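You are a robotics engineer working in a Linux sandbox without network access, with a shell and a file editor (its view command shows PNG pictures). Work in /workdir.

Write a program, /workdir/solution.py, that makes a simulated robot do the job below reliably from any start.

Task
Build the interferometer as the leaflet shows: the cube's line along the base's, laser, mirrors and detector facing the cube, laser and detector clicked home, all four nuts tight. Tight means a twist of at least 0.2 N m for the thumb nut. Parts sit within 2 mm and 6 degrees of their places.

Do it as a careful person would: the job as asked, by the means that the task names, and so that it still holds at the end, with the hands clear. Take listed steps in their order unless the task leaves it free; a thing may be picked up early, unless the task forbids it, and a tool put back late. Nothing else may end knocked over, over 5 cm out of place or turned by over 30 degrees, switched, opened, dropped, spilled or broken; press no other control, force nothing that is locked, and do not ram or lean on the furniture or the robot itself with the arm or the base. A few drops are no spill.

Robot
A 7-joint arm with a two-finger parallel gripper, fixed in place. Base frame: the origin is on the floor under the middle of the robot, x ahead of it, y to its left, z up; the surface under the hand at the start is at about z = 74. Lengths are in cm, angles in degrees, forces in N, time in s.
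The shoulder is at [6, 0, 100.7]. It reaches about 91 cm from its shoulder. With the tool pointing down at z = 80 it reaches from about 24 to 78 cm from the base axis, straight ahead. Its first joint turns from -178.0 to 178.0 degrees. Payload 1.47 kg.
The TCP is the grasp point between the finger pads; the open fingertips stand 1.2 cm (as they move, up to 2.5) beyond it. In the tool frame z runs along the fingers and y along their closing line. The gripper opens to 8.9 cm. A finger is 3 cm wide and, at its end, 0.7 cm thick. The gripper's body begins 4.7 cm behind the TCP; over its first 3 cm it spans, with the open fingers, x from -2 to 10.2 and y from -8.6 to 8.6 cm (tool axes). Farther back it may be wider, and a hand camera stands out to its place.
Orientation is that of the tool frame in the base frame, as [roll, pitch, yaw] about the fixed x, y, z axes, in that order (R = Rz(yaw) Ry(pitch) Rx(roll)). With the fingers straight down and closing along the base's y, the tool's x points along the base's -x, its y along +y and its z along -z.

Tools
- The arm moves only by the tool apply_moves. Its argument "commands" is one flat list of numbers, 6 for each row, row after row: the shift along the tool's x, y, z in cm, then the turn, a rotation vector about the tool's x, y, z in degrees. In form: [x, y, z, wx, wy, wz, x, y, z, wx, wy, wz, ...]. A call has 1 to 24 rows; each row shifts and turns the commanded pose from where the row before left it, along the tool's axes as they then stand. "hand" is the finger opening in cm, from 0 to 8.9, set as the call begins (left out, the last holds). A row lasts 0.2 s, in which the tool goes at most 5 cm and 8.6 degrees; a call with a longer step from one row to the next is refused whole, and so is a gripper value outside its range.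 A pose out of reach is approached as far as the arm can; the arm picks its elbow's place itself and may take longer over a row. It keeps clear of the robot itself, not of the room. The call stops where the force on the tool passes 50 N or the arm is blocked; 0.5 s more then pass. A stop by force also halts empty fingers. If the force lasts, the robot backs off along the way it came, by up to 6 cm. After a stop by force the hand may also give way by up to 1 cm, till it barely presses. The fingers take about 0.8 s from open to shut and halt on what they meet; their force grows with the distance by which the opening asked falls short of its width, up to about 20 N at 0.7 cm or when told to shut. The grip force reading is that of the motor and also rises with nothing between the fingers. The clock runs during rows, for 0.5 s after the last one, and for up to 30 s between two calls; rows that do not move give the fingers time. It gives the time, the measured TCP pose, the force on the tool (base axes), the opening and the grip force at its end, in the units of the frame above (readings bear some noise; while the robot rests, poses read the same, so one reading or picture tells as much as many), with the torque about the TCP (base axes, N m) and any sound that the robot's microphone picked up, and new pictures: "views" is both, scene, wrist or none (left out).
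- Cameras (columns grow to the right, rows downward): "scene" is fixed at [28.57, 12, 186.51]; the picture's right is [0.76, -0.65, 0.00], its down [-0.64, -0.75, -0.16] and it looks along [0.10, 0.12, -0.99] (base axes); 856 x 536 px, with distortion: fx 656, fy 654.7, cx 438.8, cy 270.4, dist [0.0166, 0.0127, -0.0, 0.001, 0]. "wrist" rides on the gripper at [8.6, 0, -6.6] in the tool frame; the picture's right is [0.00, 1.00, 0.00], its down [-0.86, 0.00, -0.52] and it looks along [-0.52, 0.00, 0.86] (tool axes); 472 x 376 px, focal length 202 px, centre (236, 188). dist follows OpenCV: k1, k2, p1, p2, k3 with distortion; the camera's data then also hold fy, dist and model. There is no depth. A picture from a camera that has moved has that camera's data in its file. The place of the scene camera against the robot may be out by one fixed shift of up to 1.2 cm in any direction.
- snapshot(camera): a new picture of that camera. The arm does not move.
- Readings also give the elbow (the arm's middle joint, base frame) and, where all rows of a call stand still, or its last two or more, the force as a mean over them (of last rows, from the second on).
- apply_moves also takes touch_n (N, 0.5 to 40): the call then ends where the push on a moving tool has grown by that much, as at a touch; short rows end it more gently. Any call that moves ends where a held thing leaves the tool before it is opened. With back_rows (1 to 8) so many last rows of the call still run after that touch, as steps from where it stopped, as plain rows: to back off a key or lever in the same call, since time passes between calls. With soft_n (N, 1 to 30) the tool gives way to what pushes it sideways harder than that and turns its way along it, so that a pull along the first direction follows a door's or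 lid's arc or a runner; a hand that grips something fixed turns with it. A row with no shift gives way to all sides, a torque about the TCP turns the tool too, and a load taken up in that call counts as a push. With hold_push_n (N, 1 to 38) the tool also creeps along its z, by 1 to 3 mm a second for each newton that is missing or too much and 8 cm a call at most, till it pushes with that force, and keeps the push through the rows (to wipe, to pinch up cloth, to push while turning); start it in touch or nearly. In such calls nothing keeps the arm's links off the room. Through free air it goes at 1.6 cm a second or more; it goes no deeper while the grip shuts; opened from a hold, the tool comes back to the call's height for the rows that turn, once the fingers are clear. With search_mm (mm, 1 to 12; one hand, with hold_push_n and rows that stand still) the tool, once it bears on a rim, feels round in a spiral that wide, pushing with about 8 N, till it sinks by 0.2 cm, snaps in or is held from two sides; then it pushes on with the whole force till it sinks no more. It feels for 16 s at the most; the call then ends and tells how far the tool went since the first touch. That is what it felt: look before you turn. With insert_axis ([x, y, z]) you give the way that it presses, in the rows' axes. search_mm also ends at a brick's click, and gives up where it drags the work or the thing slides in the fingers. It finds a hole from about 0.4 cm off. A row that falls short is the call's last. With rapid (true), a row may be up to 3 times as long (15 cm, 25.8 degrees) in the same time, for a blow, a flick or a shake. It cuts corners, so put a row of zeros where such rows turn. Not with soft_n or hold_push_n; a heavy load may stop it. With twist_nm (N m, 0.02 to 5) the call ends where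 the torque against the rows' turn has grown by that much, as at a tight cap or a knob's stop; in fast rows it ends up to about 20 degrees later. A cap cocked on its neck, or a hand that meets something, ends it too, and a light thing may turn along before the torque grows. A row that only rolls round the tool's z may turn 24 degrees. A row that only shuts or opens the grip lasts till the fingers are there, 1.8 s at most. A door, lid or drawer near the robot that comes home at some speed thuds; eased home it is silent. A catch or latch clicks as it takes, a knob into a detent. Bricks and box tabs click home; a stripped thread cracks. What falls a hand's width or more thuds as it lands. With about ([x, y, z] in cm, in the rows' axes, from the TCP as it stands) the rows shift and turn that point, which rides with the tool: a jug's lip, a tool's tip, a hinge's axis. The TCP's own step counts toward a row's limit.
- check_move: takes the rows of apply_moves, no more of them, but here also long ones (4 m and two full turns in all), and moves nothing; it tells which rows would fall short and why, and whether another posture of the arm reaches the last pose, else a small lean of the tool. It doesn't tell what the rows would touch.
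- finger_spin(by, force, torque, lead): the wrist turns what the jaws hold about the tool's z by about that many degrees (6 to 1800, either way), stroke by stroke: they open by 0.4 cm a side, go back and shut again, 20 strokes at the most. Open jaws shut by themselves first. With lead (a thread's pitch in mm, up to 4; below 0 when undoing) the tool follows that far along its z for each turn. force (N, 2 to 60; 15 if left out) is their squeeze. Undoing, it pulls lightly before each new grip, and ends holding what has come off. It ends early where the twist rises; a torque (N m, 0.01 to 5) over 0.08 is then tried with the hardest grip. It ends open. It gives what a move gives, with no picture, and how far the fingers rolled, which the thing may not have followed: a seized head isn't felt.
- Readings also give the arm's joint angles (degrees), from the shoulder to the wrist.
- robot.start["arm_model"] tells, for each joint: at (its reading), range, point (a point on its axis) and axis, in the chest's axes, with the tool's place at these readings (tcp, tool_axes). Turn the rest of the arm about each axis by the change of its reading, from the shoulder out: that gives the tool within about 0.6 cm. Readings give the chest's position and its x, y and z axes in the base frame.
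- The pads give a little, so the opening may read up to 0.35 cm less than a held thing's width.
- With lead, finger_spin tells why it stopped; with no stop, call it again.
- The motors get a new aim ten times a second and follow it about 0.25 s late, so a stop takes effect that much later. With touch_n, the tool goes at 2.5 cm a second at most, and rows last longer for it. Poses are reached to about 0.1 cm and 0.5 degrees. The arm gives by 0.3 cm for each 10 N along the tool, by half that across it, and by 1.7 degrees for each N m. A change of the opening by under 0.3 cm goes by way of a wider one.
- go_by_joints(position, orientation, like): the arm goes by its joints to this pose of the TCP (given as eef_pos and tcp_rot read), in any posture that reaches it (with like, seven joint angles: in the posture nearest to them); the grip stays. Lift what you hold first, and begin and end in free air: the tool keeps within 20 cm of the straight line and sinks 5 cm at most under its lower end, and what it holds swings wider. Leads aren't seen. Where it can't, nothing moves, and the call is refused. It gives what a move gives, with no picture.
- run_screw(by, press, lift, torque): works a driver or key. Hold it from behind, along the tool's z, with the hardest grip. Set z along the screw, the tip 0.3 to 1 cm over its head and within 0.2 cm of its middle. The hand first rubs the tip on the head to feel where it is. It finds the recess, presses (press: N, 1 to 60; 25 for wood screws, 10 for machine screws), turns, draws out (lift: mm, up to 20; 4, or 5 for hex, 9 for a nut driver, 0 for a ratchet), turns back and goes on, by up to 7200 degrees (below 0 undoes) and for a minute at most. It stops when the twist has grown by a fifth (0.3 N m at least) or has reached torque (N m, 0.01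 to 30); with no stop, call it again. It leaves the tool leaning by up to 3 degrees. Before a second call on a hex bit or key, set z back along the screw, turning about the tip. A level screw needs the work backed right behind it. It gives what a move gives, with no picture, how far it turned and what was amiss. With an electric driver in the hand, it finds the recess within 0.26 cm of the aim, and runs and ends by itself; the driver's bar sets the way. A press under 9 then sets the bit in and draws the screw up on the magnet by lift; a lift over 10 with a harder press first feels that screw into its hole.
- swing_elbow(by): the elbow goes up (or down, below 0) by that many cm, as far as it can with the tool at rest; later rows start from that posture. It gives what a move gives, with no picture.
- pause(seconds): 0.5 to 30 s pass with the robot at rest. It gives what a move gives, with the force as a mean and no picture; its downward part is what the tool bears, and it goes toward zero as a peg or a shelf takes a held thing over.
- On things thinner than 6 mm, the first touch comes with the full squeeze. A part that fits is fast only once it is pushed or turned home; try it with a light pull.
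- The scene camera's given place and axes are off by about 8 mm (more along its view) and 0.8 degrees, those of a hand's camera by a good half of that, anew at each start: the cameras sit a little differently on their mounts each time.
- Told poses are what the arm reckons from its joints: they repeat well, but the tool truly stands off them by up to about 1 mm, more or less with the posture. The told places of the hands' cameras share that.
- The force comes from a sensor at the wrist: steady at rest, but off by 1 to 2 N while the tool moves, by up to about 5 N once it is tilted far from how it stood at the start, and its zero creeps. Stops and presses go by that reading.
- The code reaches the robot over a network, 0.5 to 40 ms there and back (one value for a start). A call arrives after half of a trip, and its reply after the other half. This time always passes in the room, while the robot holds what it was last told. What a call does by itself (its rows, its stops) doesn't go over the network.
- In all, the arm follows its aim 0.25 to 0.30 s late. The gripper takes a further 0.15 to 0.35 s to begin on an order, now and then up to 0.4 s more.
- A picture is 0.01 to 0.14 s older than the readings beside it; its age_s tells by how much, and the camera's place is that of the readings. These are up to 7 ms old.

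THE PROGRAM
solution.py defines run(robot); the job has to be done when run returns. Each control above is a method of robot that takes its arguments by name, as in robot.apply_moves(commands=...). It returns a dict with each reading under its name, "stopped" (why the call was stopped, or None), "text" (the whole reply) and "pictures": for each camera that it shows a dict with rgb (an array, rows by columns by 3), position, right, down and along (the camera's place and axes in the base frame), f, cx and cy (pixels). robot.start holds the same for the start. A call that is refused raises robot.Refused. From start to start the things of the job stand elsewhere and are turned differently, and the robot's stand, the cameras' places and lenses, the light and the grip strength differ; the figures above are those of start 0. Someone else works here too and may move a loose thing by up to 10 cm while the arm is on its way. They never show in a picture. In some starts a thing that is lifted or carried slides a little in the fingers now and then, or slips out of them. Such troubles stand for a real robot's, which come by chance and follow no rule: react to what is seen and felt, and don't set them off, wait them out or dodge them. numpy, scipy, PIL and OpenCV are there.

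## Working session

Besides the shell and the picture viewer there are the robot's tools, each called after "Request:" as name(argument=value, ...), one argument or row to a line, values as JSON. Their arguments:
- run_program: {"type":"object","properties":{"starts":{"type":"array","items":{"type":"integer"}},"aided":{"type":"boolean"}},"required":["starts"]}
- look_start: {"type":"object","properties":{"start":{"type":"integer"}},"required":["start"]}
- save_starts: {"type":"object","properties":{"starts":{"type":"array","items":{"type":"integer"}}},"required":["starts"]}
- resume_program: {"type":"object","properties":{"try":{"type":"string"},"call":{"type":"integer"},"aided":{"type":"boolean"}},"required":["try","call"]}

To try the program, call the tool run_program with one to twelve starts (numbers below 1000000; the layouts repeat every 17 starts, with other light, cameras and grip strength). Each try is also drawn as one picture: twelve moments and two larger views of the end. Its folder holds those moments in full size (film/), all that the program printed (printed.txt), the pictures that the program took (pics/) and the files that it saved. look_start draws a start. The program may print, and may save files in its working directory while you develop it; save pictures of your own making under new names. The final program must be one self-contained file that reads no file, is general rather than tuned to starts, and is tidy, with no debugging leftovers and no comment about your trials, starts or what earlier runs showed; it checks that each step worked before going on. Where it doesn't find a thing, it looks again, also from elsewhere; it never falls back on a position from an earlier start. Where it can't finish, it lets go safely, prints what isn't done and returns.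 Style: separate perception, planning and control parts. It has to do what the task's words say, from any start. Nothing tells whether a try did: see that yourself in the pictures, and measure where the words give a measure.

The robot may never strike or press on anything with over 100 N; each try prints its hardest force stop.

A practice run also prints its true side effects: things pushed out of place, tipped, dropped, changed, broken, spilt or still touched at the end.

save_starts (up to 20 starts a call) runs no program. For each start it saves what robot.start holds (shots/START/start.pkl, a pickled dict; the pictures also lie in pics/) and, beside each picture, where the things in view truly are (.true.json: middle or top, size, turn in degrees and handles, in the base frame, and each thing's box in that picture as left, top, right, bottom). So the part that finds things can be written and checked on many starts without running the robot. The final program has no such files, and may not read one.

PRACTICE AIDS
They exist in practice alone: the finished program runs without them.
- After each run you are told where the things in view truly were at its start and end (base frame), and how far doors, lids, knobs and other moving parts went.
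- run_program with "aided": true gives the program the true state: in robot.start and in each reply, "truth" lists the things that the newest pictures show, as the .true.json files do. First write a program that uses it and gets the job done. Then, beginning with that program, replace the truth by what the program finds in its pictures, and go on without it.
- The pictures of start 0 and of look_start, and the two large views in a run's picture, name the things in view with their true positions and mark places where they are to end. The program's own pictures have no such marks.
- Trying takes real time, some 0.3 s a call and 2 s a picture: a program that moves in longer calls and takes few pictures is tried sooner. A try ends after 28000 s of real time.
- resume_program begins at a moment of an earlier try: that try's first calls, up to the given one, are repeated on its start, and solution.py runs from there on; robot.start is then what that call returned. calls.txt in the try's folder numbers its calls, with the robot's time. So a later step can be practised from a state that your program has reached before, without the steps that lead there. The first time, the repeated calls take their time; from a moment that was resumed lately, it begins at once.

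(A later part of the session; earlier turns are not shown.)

```bash
cd /workdir && wc -l src/*.py && ls runs | tail -30
```

```text
   116 src/00_head.py
   188 src/10_shapes.py
   234 src/12_kit.py
   266 src/20_view.py
   203 src/22_fit.py
    91 src/24_base.py
   300 src/26_survey.py
    90 src/30_kin.py
    58 src/32_clear.py
   345 src/34_grasp.py
   119 src/40_arm.py
   193 src/45_pilot.py
   280 src/50_build.py
    14 src/60_run.py
  2497 total
018_start36
018_start39
018_start42
018_start43
018_start44
018_start45
018_start46
018_start47
018_start48
018_start57
019_start100
019_start101
019_start103
019_start105
019_start107
019_start109
019_start112
019_start113
019_start115
019_start116
020_start119
020_start120
020_start121
020_start122
020_start123
020_start125
020_start127
020_start128
020_start131
020_start135
```

```bash
cd /workdir && cat src/00_head.py src/10_shapes.py src/12_kit.py
```

```text
"""Builds the table-top interferometer as its leaflet shows.

Lengths are in cm, angles in degrees, forces in N. The file has five parts: geometry, the shapes of
the kit, perception (wrist camera), planning (kinematics, clearances, grasps) and control (arm
motions and the assembly steps).
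"""
import itertools
import math
import re
from dataclasses import dataclass, field, replace
from functools import cache, cached_property

import cv2
import numpy as np
from scipy.optimize import least_squares
from scipy.spatial.transform import Rotation


# ======================================================================================
# Geometry
# ======================================================================================

EX, EY, EZ = np.eye(3)


class Trouble(Exception):
    """A step did not work out; the caller may look again and retry."""


class Refusal(Trouble):
    """The robot did not carry out a call."""


class Lost(Exception):
    """The job cannot be finished."""


def unit(v):
    v = np.asarray(v, float)
    return v / np.maximum(np.linalg.norm(v, axis=-1, keepdims=True), 1e-12)


def turn(axis, degrees):
    """Rotation matrix, or a stack of them for an array of angles."""
    return Rotation.from_rotvec(np.multiply.outer(np.radians(degrees), unit(axis))).as_matrix()


def angle_between(a, b):
    return math.degrees(math.acos(np.clip(unit(a) @ unit(b), -1, 1)))


def bearing(v):
    return math.degrees(math.atan2(v[1], v[0]))


def wrap(degrees, period=360):
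    return (degrees + period / 2) % period - period / 2


def swing(a, b):
    """The least rotation that takes direction a to direction b."""
    axis = np.cross(a, b)
    if np.linalg.norm(axis) < 1e-9:
        axis = np.cross(a, EX if abs(unit(a)[0]) < 0.9 else EY)
    return turn(axis, angle_between(a, b))


class Pose:
    """A rigid transform."""

    def __init__(self, p=(0, 0, 0), R=np.eye(3)):
        self.p, self.R = np.array(p, float), np.array(R, float)

    def __matmul__(self, other):
        return Pose(self.p + self.R @ other.p, self.R @ other.R)

    def __call__(self, points):
        return np.asarray(points, float) @ self.R.T + self.p

    def inv(self):
        return Pose(-self.R.T @ self.p, self.R.T)

    def local(self, points):
        return (np.asarray(points, float) - self.p) @ self.R

    def shifted(self, shift):
        return Pose(self.p + shift, self.R)

    def raised(self, height):
        return self.shifted(EZ * height)

    def nudged(self, twist):
        """Shifted by twist[:3] and turned about its own origin by twist[3:] (radians), outer axes."""
        return Pose(self.p + twist[:3], Rotation.from_rotvec(twist[3:]).as_matrix() @ self.R)

    def gap(self, other):
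        """Distance and angle to another pose."""
        cosine = (np.trace(self.R.T @ other.R) - 1) / 2
        return float(np.linalg.norm(self.p - other.p)), math.degrees(math.acos(np.clip(cosine, -1, 1)))

    @property
    def yaw(self):
        return bearing(self.R[:, 0])

    @property
    def tilt(self):
        return angle_between(self.R[:, 2], EZ)


def level(p, yaw=0.0):
    return Pose(p, turn(EZ, yaw))


def hand_down(heading, lean=0.0):
    """Tool axes with the fingers down, the camera on the side 'heading', leaning towards it."""
    return turn(EZ, heading) @ turn(EY, lean) @ np.diag([1.0, -1.0, -1.0])


# ======================================================================================
# The kit: shapes, colours and places
# ======================================================================================

# For each material: how far its hue strays, then the colours that it runs through on upright faces
# and on faces that are turned up to the light (white-balanced, the bench top at mid brightness).
MATERIALS = {
    "bench": (0.022, [(33, 44, 42), (49, 66, 65)], [(69, 92, 91), (85, 115, 113), (118, 150, 150)]),
    "floor": (0.018, [(17, 18, 17), (90, 91, 90)], [(120, 121, 120), (205, 207, 206)]),
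    "board": (0.02, [(65, 65, 57), (139, 137, 128)], [(150, 148, 139), (177, 176, 165), (220, 220, 208)]),
    "pink": (0.025, [(62, 48, 47), (100, 80, 81)], [(110, 88, 90), (138, 112, 115), (165, 137, 139)]),
    "paper": (0.03, [(45, 46, 42), (101, 100, 94), (165, 164, 154)], [(101, 100, 94), (175, 174, 163)]),
    "steel": (0.025, [(23, 23, 22), (134, 134, 130)], [(60, 61, 60), (160, 160, 159), (250, 250, 250)]),
    "soot": (0.04, [(8, 12, 11), (21, 27, 26), (40, 49, 48)], [(24, 27, 26), (72, 74, 72)]),
    "grey": (0.025, [(50, 57, 56), (75, 83, 82), (112, 119, 118)], [(125, 127, 126), (215, 215, 215)]),
    "white": (0.025, [(65, 72, 70), (135, 138, 135)], [(150, 152, 150), (235, 235, 232)]),
    "black": (0.045, [(6, 10, 9), (18, 24, 23), (34, 41, 38)], [(24, 27, 26), (72, 74, 72)]),
    "ink": (0.14, [(14, 14, 8), (40, 34, 18)], [(35, 32, 15), (75, 70, 45)]),
    "purple": (0.07, [(18, 18, 40), (30, 27, 59), (48, 38, 84)], [(64, 45, 96), (99, 73, 142), (165, 120, 225)]),
    "blue": (0.07, [(9, 22, 40), (15, 35, 57), (26, 50, 82)], [(34, 56, 94), (56, 88, 143), (90, 138, 215)]),
    "red": (0.1, [(28, 10, 8), (48, 16, 13), (75, 25, 20)], [(105, 30, 24), (155, 50, 44), (225, 80, 70)]),
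    "yellow": (0.1, [(42, 48, 10), (60, 66, 20), (90, 88, 26)], [(125, 108, 24), (190, 166, 45), (240, 222, 85)]),
    "brass": (0.1, [(36, 39, 18), (52, 54, 25), (80, 74, 34)], [(105, 84, 37), (149, 122, 58), (238, 208, 115)]),
    "orange": (0.09, [(55, 38, 20), (100, 62, 30)], [(150, 88, 38), (185, 110, 50), (215, 140, 80)]),
    "green": (0.06, [(12, 28, 19), (23, 47, 32), (32, 58, 40)], [(42, 76, 52), (66, 100, 75), (85, 125, 95)]),
    "pane": (0.06, [(28, 48, 50), (45, 72, 75), (95, 115, 115)], [(60, 80, 82), (140, 145, 145), (245, 245, 245)]),
    "glass": (0.045, [(26, 46, 48), (42, 69, 72), (75, 98, 100)], [(50, 80, 84), (105, 140, 145)]),
    "stroke": (0.03, [(25, 27, 26), (60, 62, 60)], [(45, 45, 43), (135, 135, 132)]),
    "silver": (0.04, [(60, 80, 80), (95, 115, 115)], [(95, 97, 95), (250, 252, 255)]),
    "ruby": (0.12, [(22, 6, 5), (35, 16, 15), (55, 30, 28)], [(35, 14, 13), (70, 22, 20), (230, 90, 80)]),
    "pins": (0.12, [(22, 36, 21), (60, 66, 40)], [(60, 85, 50), (150, 140, 70)]),
    "any": None,
}
MATERIAL = {name: k for k, name in enumerate(MATERIALS)}
SURROUNDINGS = ("bench", "floor", "board", "pink", "paper", "steel", "soot")
# Upright faces are lit by what a part stands on: the bench, the foam board or the pink tray.
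BOUNCES = [(0.6, (1, 1, 1)), (0.12, (1.45, 1.3, 1.22)), (0.12, (2, 1.6, 1.4)), (0.1, (1.18, 0.98, 0.99)), (0.06, (1.42, 0.9, 1))]


@dataclass
class Solid:
    """A box, or an upright cylinder if round; for clearances and for what hides what."""
    pose: Pose
    half: np.ndarray
    material: str = "any"
    round: bool = False

    def placed(self, pose):
        return Solid(pose @ self.pose, self.half, self.material, self.round)

    @property
    def corners(self):
        return self.pose(self.half * np.array(list(itertools.product((-1, 1), repeat=3))))

    def distance(self, points):
        """Signed distance of points from the surface."""
        over = np.abs(self.pose.local(points))
        if self.round:
            over = np.stack([np.hypot(over[..., 0], over[..., 1]), over[..., 2]], -1) - self.half[1:]
        else:
            over -= self.half
        return np.linalg.norm(np.maximum(over, 0), axis=-1) + np.minimum(over.max(-1), 0)

    def entry(self, origin, rays):
        """How far along each ray the solid begins; infinite for a miss."""
        o, d = self.pose.local(origin), rays @ self.pose.R + 1e-9
        a, b = (-self.half - o) / d, (self.half - o) / d
        near, far = np.minimum(a, b), np.maximum(a, b)
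        if self.round:
            dd, od = (d[..., :2] ** 2).sum(-1), d[..., :2] @ o[:2]
            root = np.sqrt(np.maximum(od ** 2 - dd * (o[:2] @ o[:2] - self.half[0] ** 2), 0))
            near[..., 0], far[..., 0] = (-od - root) / dd, (-od + root) / dd
        near, far = near.max(-1), far.min(-1)
        return np.where((near < far) & (near > 0), near, np.inf)


def block(low, high, material="any"):
    low, high = np.array(low, float), np.array(high, float)
    return Solid(Pose((low + high) / 2), np.abs(high - low) / 2, material)


def midpoints(length, step):
    n = max(1, round(length / step))
    return ((np.arange(n) + 0.5) / n - 0.5) * length


class Shape:
    """A thing's solids, its surface as coloured sample points, and its edges as sample points."""

    def __init__(self, name, step=0.16, edge_step=0.2):
        self.name, self.step, self.edge_step = name, step, edge_step
        self.solids = []
        self.points, self.normals = np.zeros((0, 3)), np.zeros((0, 3))
        self.areas, self.materials = np.zeros(0), np.zeros(0, int)
        self.edges = np.zeros((0, 4, 3))        # point, tangent and the normals on either side
        self.smooth = np.zeros(0, bool)         # edges that show only as an outline

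    def add_surface(self, points, normals, area, material):
        self.points = np.vstack([self.points, points])
        self.normals = np.vstack([self.normals, np.broadcast_to(normals, points.shape)])
        self.areas = np.r_[self.areas, np.full(len(points), area / len(points))]
        self.materials = np.r_[self.materials, np.full(len(points), MATERIAL[material])]

    def add_edge(self, points, tangents, left, right, smooth=False):
        self.edges = np.vstack([self.edges, np.stack(np.broadcast_arrays(points, tangents, left, right), 1)])
        self.smooth = np.r_[self.smooth, np.full(len(points), smooth)]

    def line(self, a, b, left, right, smooth=False):
        a, b = np.array(a, float), np.array(b, float)
        along = midpoints(np.linalg.norm(b - a) - self.edge_step / 2, self.edge_step)
        self.add_edge((a + b) / 2 + np.outer(along, unit(b - a)), unit(b - a), left, right, smooth)

    def outline(self, corners, sense, foot=False):
        """The top (or foot) edges of upright faces round a level polygon, looking out (1) or in (-1)."""
        for a, b in zip(corners, np.roll(corners, -1, axis=0)):
            out = sense * unit((a + b) / 2 - corners.mean(0))
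            self.line(a, b, out if foot else EZ, out, smooth=not foot)
        return self

    def box(self, size, material, centre=(0, 0, 0), edges=True):
        half, centre, axes = np.array(size) / 2, np.array(centre, float), np.eye(3)
        self.solids.append(Solid(Pose(centre), half, material))
        for k, side in itertools.product(range(3), (-1, 1)):
            i, j = (k + 1) % 3, (k + 2) % 3
            a, b = np.meshgrid(midpoints(size[i], self.step), midpoints(size[j], self.step))
            middle = centre + side * half[k] * axes[k]
            self.add_surface(middle + np.outer(a, axes[i]) + np.outer(b, axes[j]), side * axes[k],
                             size[i] * size[j], material)
            for other in (-1, 1) if edges else ():
                at = middle + other * half[i] * axes[i]
                self.line(at - half[j] * axes[j], at + half[j] * axes[j], side * axes[k], other * axes[i])
        return self

    def cylinder(self, radius, height, material, centre=(0, 0, 0), axis=EZ, edges=True):
        frame = Pose(centre, swing(EZ, axis))
        self.solids.append(Solid(frame, np.array([radius, radius, height / 2]), material, True))
        step = min(self.step, radius / 2)
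        spokes = turn(axis, midpoints(360, math.degrees(step / radius))) @ frame.R[:, 0]
        for z in midpoints(height, step):
            self.add_surface(frame.p + z * axis + radius * spokes, spokes,
                             2 * math.pi * radius * height / len(midpoints(height, step)), material)
        disc = np.array([(x, y, 0) for x in midpoints(2 * radius, step) for y in midpoints(2 * radius, step)
                         if math.hypot(x, y) < radius])
        for side in (-1, 1):
            self.add_surface(frame(disc + side * height / 2 * EZ), side * axis, math.pi * radius ** 2, material)
            if edges:
                self.add_edge(frame.p + side * height / 2 * axis + radius * spokes, np.cross(axis, spokes),
                              side * axis, spokes)
        for spoke in turn(axis, np.arange(0, 360, 10)) @ frame.R[:, 0] if edges else ():
            at = frame.p + radius * spoke
            self.line(at - height / 2 * axis, at + height / 2 * axis,
                      turn(axis, 5) @ spoke, turn(axis, -5) @ spoke, smooth=True)
        return self

    def paint(self, normal, point, inside, material):
        on_face = (self.normals @ normal > 0.99) & (np.abs((self.points - point) @ normal) < 0.02)
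        self.materials[on_face & inside] = MATERIAL[material]

    def patch(self, normal, corners, material, edges=True):
        """A convex mark on a flat face."""
        corners = np.array(corners, float)
        inside = np.ones(len(self.points), bool)
        for a, b in zip(corners, np.roll(corners, 1, axis=0)):
            across = np.cross(normal, b - a)
            inside &= (self.points - a) @ across * ((corners.mean(0) - a) @ across) >= 0
            if edges and min(solid.distance((a + b) / 2 - 0.2 * normal) for solid in self.solids) < -0.1:
                self.line(a, b, normal, normal)
        self.paint(normal, corners[0], inside, material)
        return self

    def spot(self, normal, centre, radius, material, edges=True):
        """A round mark on a flat face."""
        self.paint(normal, centre, np.linalg.norm(self.points - centre, axis=1) < radius, material)
        if edges:
            count = max(8, round(2 * math.pi * radius / self.edge_step))
            spokes = turn(normal, np.arange(count) * 360 / count) @ swing(EZ, normal)[:, 0]
            self.add_edge(centre + radius * spokes, np.cross(normal, spokes), normal, normal)
        return self

    @property
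    def half(self):
        return self.solids[0].half


def flat(x0, x1, y0, y1, z):
    return np.array([(x0, y0, z), (x1, y0, z), (x1, y1, z), (x0, y1, z)], float)


@dataclass(eq=False)
class Kind:
    """One sort of thing: its shape, the sides that it can have uppermost, and its symmetries."""
    shape: Shape
    ups: tuple = (EZ,)
    period: float = 360         # it looks the same after this turn about its own z; 0 if round
    reversible: bool = False    # it looks the same upside down
    tells: tuple = ()           # the materials that give it away
    faint: float = 7.0          # the least change of colour that counts as one of its edges
    doubt: float = 0.22         # the least quality of a true match, for the large things
    footing: int = None         # how many of its solids it rests on, if not all
    handles: tuple = (0,)       # the solids that it may be held by
    knobbly: bool = False       # its front and back cannot be gripped
    bite: float = 1.4           # how far down the fingers best reach round it

    @property
    def name(self):
        return self.shape.name

    @property
    def half(self):
        return self.shape.half

    @property
    def radius(self):
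        return float(np.linalg.norm(self.half[:2])) if self.period else float(self.half[0])

    def uprightness(self, R):
        """1 if it stands with axes R, about 0 if it lies, less the more turns it takes to stand it up."""
        if self.reversible:
            return abs(R[2, 2])
        return R[2, 2] - 0.7 * abs(R[2, 1]) * self.knobbly

    def rest_height(self, R):
        """Height of the origin over the surface that the thing lies on with axes R."""
        depths = []
        for solid in self.shape.solids[:self.footing]:
            up = (R @ solid.pose.R)[2]
            across = math.hypot(up[0], up[1]) * solid.half[0] if solid.round else np.abs(up[:2]) @ solid.half[:2]
            depths.append(across + abs(up[2]) * solid.half[2] - R[2] @ solid.pose.p)
        return max(depths)


def slide(name, colour, window, pane="any"):
    shape = Shape(name).box((0.8, 2.4, 2.8), colour).spot(EZ, (0, 0, 1.4), 0.13, "any")
    shape.spot(-EZ, (0, 0, -1.4), 0.13, "any", edges=False)
    for side in (EX, -EX):
        shape.spot(side, 0.4 * side + 0.25 * EZ, window, "pane")
        if pane != "any":
            shape.spot(side, 0.4 * side + 0.25 * EZ, window - 0.17, pane, edges=False)
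    return Kind(shape, (EZ, -EZ, EX, EY), 180, tells=(colour,))


def cube():
    shape = Shape("cube", 0.12).box((2, 2, 2.2), "glass").patch(EZ, flat(-1, 1, -1, 1, 1.1), "white", edges=False)
    shape.patch(EZ, flat(-1.25, 1.25, -0.16, 0.16, 1.1) @ turn(EZ, -45), "any", edges=False)
    shape.patch(EZ, flat(-1.2, 1.2, -0.08, 0.08, 1.1) @ turn(EZ, -45), "stroke")
    return Kind(shape, (EZ, -EZ, EX, EY), 180, tells=("white", "glass"))


def mirror():
    shape = Shape("mirror").box((1.4, 2.6, 2.8), "black").patch(EZ, flat(0.35, 0.7, -1.3, 1.3, 1.4), "white")
    shape.spot(EX, (0.7, 0, 0.25), 1.05, "silver")
    for y, z in ((0.8, 0.75), (-0.8, -0.55)):
        shape.cylinder(0.28, 0.4, "brass", (-0.9, y, z), EX, edges=False)
        shape.spot(-EX, (-0.7, y, z), 0.35, "any", edges=False)
    return Kind(shape, (EZ, -EZ, EX, -EX, EY, -EY), tells=("black",), knobbly=True)


def detector():
    shape = Shape("detector").box((0.8, 2.6, 2.8), "green").patch(EZ, flat(0.08, 0.4, -1.3, 1.3, 1.4), "white")
    shape.box((0.2, 1.0, 1.0), "black", (0.5, 0, 0.25), edges=False).spot(EX, (0.6, 0, 0.25), 0.35, "any", edges=False)
    shape.spot(EX, (0.4, 0, 0.25), 0.6, "any", edges=False)
    for side in (EX, -EX):
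        pins = [0.4 * side + (0, y, z) for y, z in ((-1.1, -1.4), (1.1, -1.4), (1.1, -0.8), (-1.1, -0.8))]
        shape.patch(side, pins, "pins", edges=False)
    return Kind(shape, (EZ, -EZ, EX, -EX, EY, -EY), tells=("green",), knobbly=True)


def laser():
    shape = Shape("laser").box((2.8, 2, 2.6), "brass").patch(EZ, flat(-1.2, 1.2, -0.82, 0.82, 1.3), "yellow", edges=False)
    shape.patch(EZ, [(-0.8, -0.55, 1.3), (0.95, 0, 1.3), (-0.8, 0.55, 1.3)], "ink")
    shape.spot(EX, (1.4, 0, 0.35), 0.48, "ink").spot(EX, (1.4, 0, 0.35), 0.27, "red", edges=False)
    return Kind(shape, (EZ, -EZ, EX, -EX, EY, -EY), tells=("brass",))


def cartridge():
    shape = Shape("cartridge").cylinder(1.1, 2.6, "grey").spot(EZ, (0, 0, 1.3), 0.85, "orange")
    return Kind(shape, (EZ, -EZ, EX), 0, tells=("grey", "orange"))


def sleeve():
    shape = Shape("sleeve").cylinder(0.8, 3.6, "grey")
    for side in (EZ, -EZ):
        shape.spot(side, side * 1.8, 0.36, "any")
    return Kind(shape, (EZ, EX), 0, True, ("grey",))


def nut():
    """A knurled disc, the frame in its middle, on a narrower boss."""
    shape = Shape("nut").cylinder(1.25, 0.9, "brass").spot(EZ, (0, 0, 0.45), 0.275, "any")
    shape.cylinder(0.65, 0.45, "brass", (0, 0, -0.675)).spot(-EZ, (0, 0, -0.9), 0.275, "any")
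    return Kind(shape, (EZ, -EZ, EX), 0, tells=("brass",))


def wall():
    shape = Shape("wall", 0.6, 0.6)
    for side in (-1, 1):
        shape.box((19.2, 0.4, 3.6), "soot", (0, side * 7.7, 0), edges=False)
        shape.box((0.4, 15.0, 3.6), "soot", (side * 9.4, 0, 0), edges=False)
    for (x, y), sense in (((9.6, 7.9), 1), ((9.2, 7.5), -1)):
        shape.outline(flat(-x, x, -y, y, 1.8), sense).outline(flat(-x, x, -y, y, -1.8), sense, foot=True)
    return Kind(shape, period=180, reversible=True, doubt=0.05, handles=(0, 1, 2, 3), bite=2.2)


def lid():
    top = LID_THICKNESS / 2
    shape = Shape("lid", 0.3, 0.4).box((24, 17, LID_THICKNESS), "any", edges=False)
    shape.solids[0].material = "pane"
    corners = np.array(flat(-12, 12, -8.5, 8.5, top))
    for a, b in zip(corners, np.roll(corners, -1, axis=0)):
        shape.line(a, b, EZ, EZ)
    shape.patch(EZ, flat(-8.05, -2.97, -6.33, -4.67, top), "yellow")
    shape.cylinder(KNOB_RADIUS, KNOB_HEIGHT, "black", (0, 0, top + KNOB_HEIGHT / 2))
    shape.solids.append(block((-8.2, -6.5, 0), (-2.8, -4.5, top + 0.01), "yellow"))
    return Kind(shape, tells=("black",), handles=(1,), faint=4.0, bite=1.7)


def board():
    shape = Shape("board", 0.8, 0.8).box((24.8, 12, 0.8), "board")
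    shape.solids += [block((x - 1.4, y - 1.8, 0.4), (x + 1.4, y + 1.8, 0.8), "board")
                     for x in np.arange(-2, 3) * 4.96 for y in (-3, 3)]
    return Kind(shape, period=180)


def tray():
    shape = Shape("tray", 0.8, 0.8).box((23.7, 12.7, 0.4), "pink", edges=False)
    corners = flat(-11.85, 11.85, -6.35, 6.35, 0.65)
    shape.outline(corners, 1)
    for a, b in zip(corners, np.roll(corners, -1, axis=0)):
        shape.solids.append(block(a, (b - 0.4 * np.sign(a + b)) * (1, 1, 0), "pink"))
    return Kind(shape, period=180)


def leaflet():
    """A wedge-shaped stand; the frame lies in the middle of its face's lower edge."""
    shape = Shape("leaflet", 1.0, 1.0)
    up = turn(EX, LEAFLET_SLOPE)
    strip = np.array([(x, y, 0) for x in midpoints(42, 1.0) for y in np.arange(0.4, 4, 0.8)])
    shape.add_surface(strip @ up.T, up[:, 2], 42 * 4, "paper")
    shape.add_surface(-strip, EZ, -42 * 4, "paper")     # paper in front of the edge speaks against a pose
    shape.line((-21, 0, 0), (21, 0, 0), up[:, 2], up[:, 2])
    for x in (-21, 21):
        shape.line((x, 0, 0), up @ (x, 12, 0), up[:, 2], up[:, 2])
    shape.solids = [block((-21, 0, 0), (21, 16, 0.2), "paper"), Solid(Pose(up @ (0, 15, -8), up), np.array([21, 15, 8]), "paper")]
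    return Kind(shape, footing=1)


def base():
    shape = Shape("base", 0.5, 0.25).box((24, 17, 1.4), "steel", (0, 0, -1.1), edges=False)
    shape.box((18.2, 14.8, 0.4), "steel", (0, 0, -0.2), edges=False).outline(flat(-12, 12, -8.5, 8.5, -0.48), 1)
    for kind, seat in SOCKETS:
        floor = level(seat.p * (1, 1, 0), seat.yaw)
        shape.solids.append(Solid(floor.raised(RIM / 2), np.r_[kind.half[:2] + 0.35, RIM / 2], "steel", not kind.period))
        for grow, sense, z in ((0.35, 1, RIM - 0.06), (0.35, 1, 0), (0.04, -1, RIM - 0.06)) if kind.period else ():
            x, y = kind.half[:2] + grow
            shape.outline(floor(flat(-x, x, -y, y, z)), sense, foot=not z)
    for stud in STUDS:
        shape.cylinder(0.27, STUD_TOP - PLATE_TOP, "any", stud + (STUD_TOP + PLATE_TOP) / 2 * EZ)
    for dot in DOTS:
        shape.spot(EZ, dot, DOT_RADIUS, "any")
    return Kind(shape, faint=5.0)


# The base's frame lies in the middle of its deck, with x from the laser to the cube.
DECK_HEIGHT, PLATE_TOP, STUD_TOP, RIM = 1.8, -0.4, 4.8, 0.5
LID_THICKNESS, KNOB_RADIUS, KNOB_HEIGHT, LEAFLET_SLOPE = 0.5, 1.2, 2.2, 58.6
NUT_PITCH = 0.8                         # mm
TIGHT, NUT_TORQUE = 0.2, 0.27           # N m: what counts as tight, and what the nuts are turned to
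STUDS = np.array(flat(-10.85, 10.85, -7.34, 7.34, 0))
DOTS = np.array([(-7.042, -2.18, 0), (-3.912, -2.18, 0), (-1.369, -2.18, 0),
                 (5.03, 3.016, 0), (5.03, -3.211, 0), (5.03, -5.838, 0)])
DOT_RADIUS = 0.42
DOT_COLOURS = [(180, 153, 82), (115, 82, 158), (65, 102, 172), (198, 171, 52), (178, 56, 51), (60, 140, 72)]

CUBE, MIRROR, DETECTOR, LASER, CARTRIDGE = cube(), mirror(), detector(), laser(), cartridge()
LENS, APERTURE = slide("lens", "blue", 0.93), slide("aperture", "purple", 0.3)
FILTER, WAVE_PLATE = slide("filter", "red", 0.97, "ruby"), slide("wave plate", "yellow", 0.8)
SLEEVE, NUT = sleeve(), nut()
WALL, LID, BOARD, TRAY, LEAFLET = wall(), lid(), board(), tray(), leaflet()

# The leaflet's steps in their order; a part's x is the way that it faces.
SOCKETS = [(kind, level((x, y, kind.half[2]), yaw)) for kind, x, y, yaw in (
    (CUBE, 2.6, 0, 0), (MIRROR, 7.4, 0, 180), (MIRROR, 2.6, 5.8, -90), (DETECTOR, 2.6, -6, 90), (LASER, -7.2, 0, 0),
    (LENS, -1.4, 0, 0), (APERTURE, -4, 0, 0), (CARTRIDGE, -5.5, 4.7, 0), (FILTER, 2.6, -3.3, 90),
    (WAVE_PLATE, 2.6, 3.1, 90))]
STEPS = (SOCKETS + [(SLEEVE, level(stud + (PLATE_TOP + 1.8) * EZ)) for stud in STUDS]
         + [(WALL, level((0, 0, PLATE_TOP + 1.8))), (LID, level((0, 0, PLATE_TOP + 3.6 + LID_THICKNESS / 2)))]
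         + [(NUT, level(stud + (PLATE_TOP + 4.5 + LID_THICKNESS) * EZ)) for stud in STUDS[[0, 2, 1, 3]]])
# How high over its seat a part first meets the base, and how high over it the part is carried in.
ENTRY_HEIGHTS = {kind: RIM for kind, _ in SOCKETS} | {SLEEVE: 5.2, WALL: 0.4, LID: 1.6, NUT: 1.1}
HOVER_HEIGHTS = {kind: 3.6 for kind, _ in SOCKETS} | {SLEEVE: 6.4, WALL: 6.0, LID: 3.4, NUT: 2.1}
BASE = base()
SMALL_KINDS = list(dict.fromkeys(kind for kind, _ in STEPS if kind not in (WALL, LID)))


def finger_reach(width):
    """How far the fingertips stand beyond the TCP; they swing on links as they close."""
    return math.sqrt(5.5 ** 2 - (width / 2 - 0.9) ** 2) - 3.0


def hand_solids(width, shut=None):
    """The gripper in the tool's frame; given 'shut', all that it sweeps as it closes to that width."""
    inner = (width if shut is None else shut) / 2
    tip, y = max(finger_reach(width), finger_reach(2 * inner)), width / 2
    fingers = [((1.5, inner, tip - 3.9), (-1.5, y + 0.7, tip)), ((0.9, y, tip - 4.2), (-0.9, y + 1.3, tip - 1.25)),
               ((1.6, y, tip - 5.5), (-1.6, y + 1.9, tip - 3.9)), ((1.6, y - 0.5, -8), (-1.6, y + 4.2, tip - 5.2))]
    return ([block(np.multiply(a, (1, side, 1)), np.multiply(b, (1, side, 1))) for a, b in fingers for side in (1, -1)]
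            + [block((-2, -5, -8), (2, 5, -4.6)), block((-4.5, -5.5, -29), (4.5, 5.5, -8))])


def fingertip_shadows(width):
    """Thin plates just beyond the outer part of each fingertip."""
    tip, y = finger_reach(width), width / 2
    return [block((-1.2, side * (y + 0.3), tip), (1.2, side * (y + 0.6), tip + 0.1)) for side in (1, -1)]


CAMERA_POD = block((2, -3, -14), (10.8, 3, -4.5))
CAMERA_SEAT = np.array([8.6, 0, -6.6])
WIDE_OPEN = 8.8
NOMINAL_TABLE = 74.0
BLANKET = 4.2       # no small loose part stands much higher than this over the bench
```

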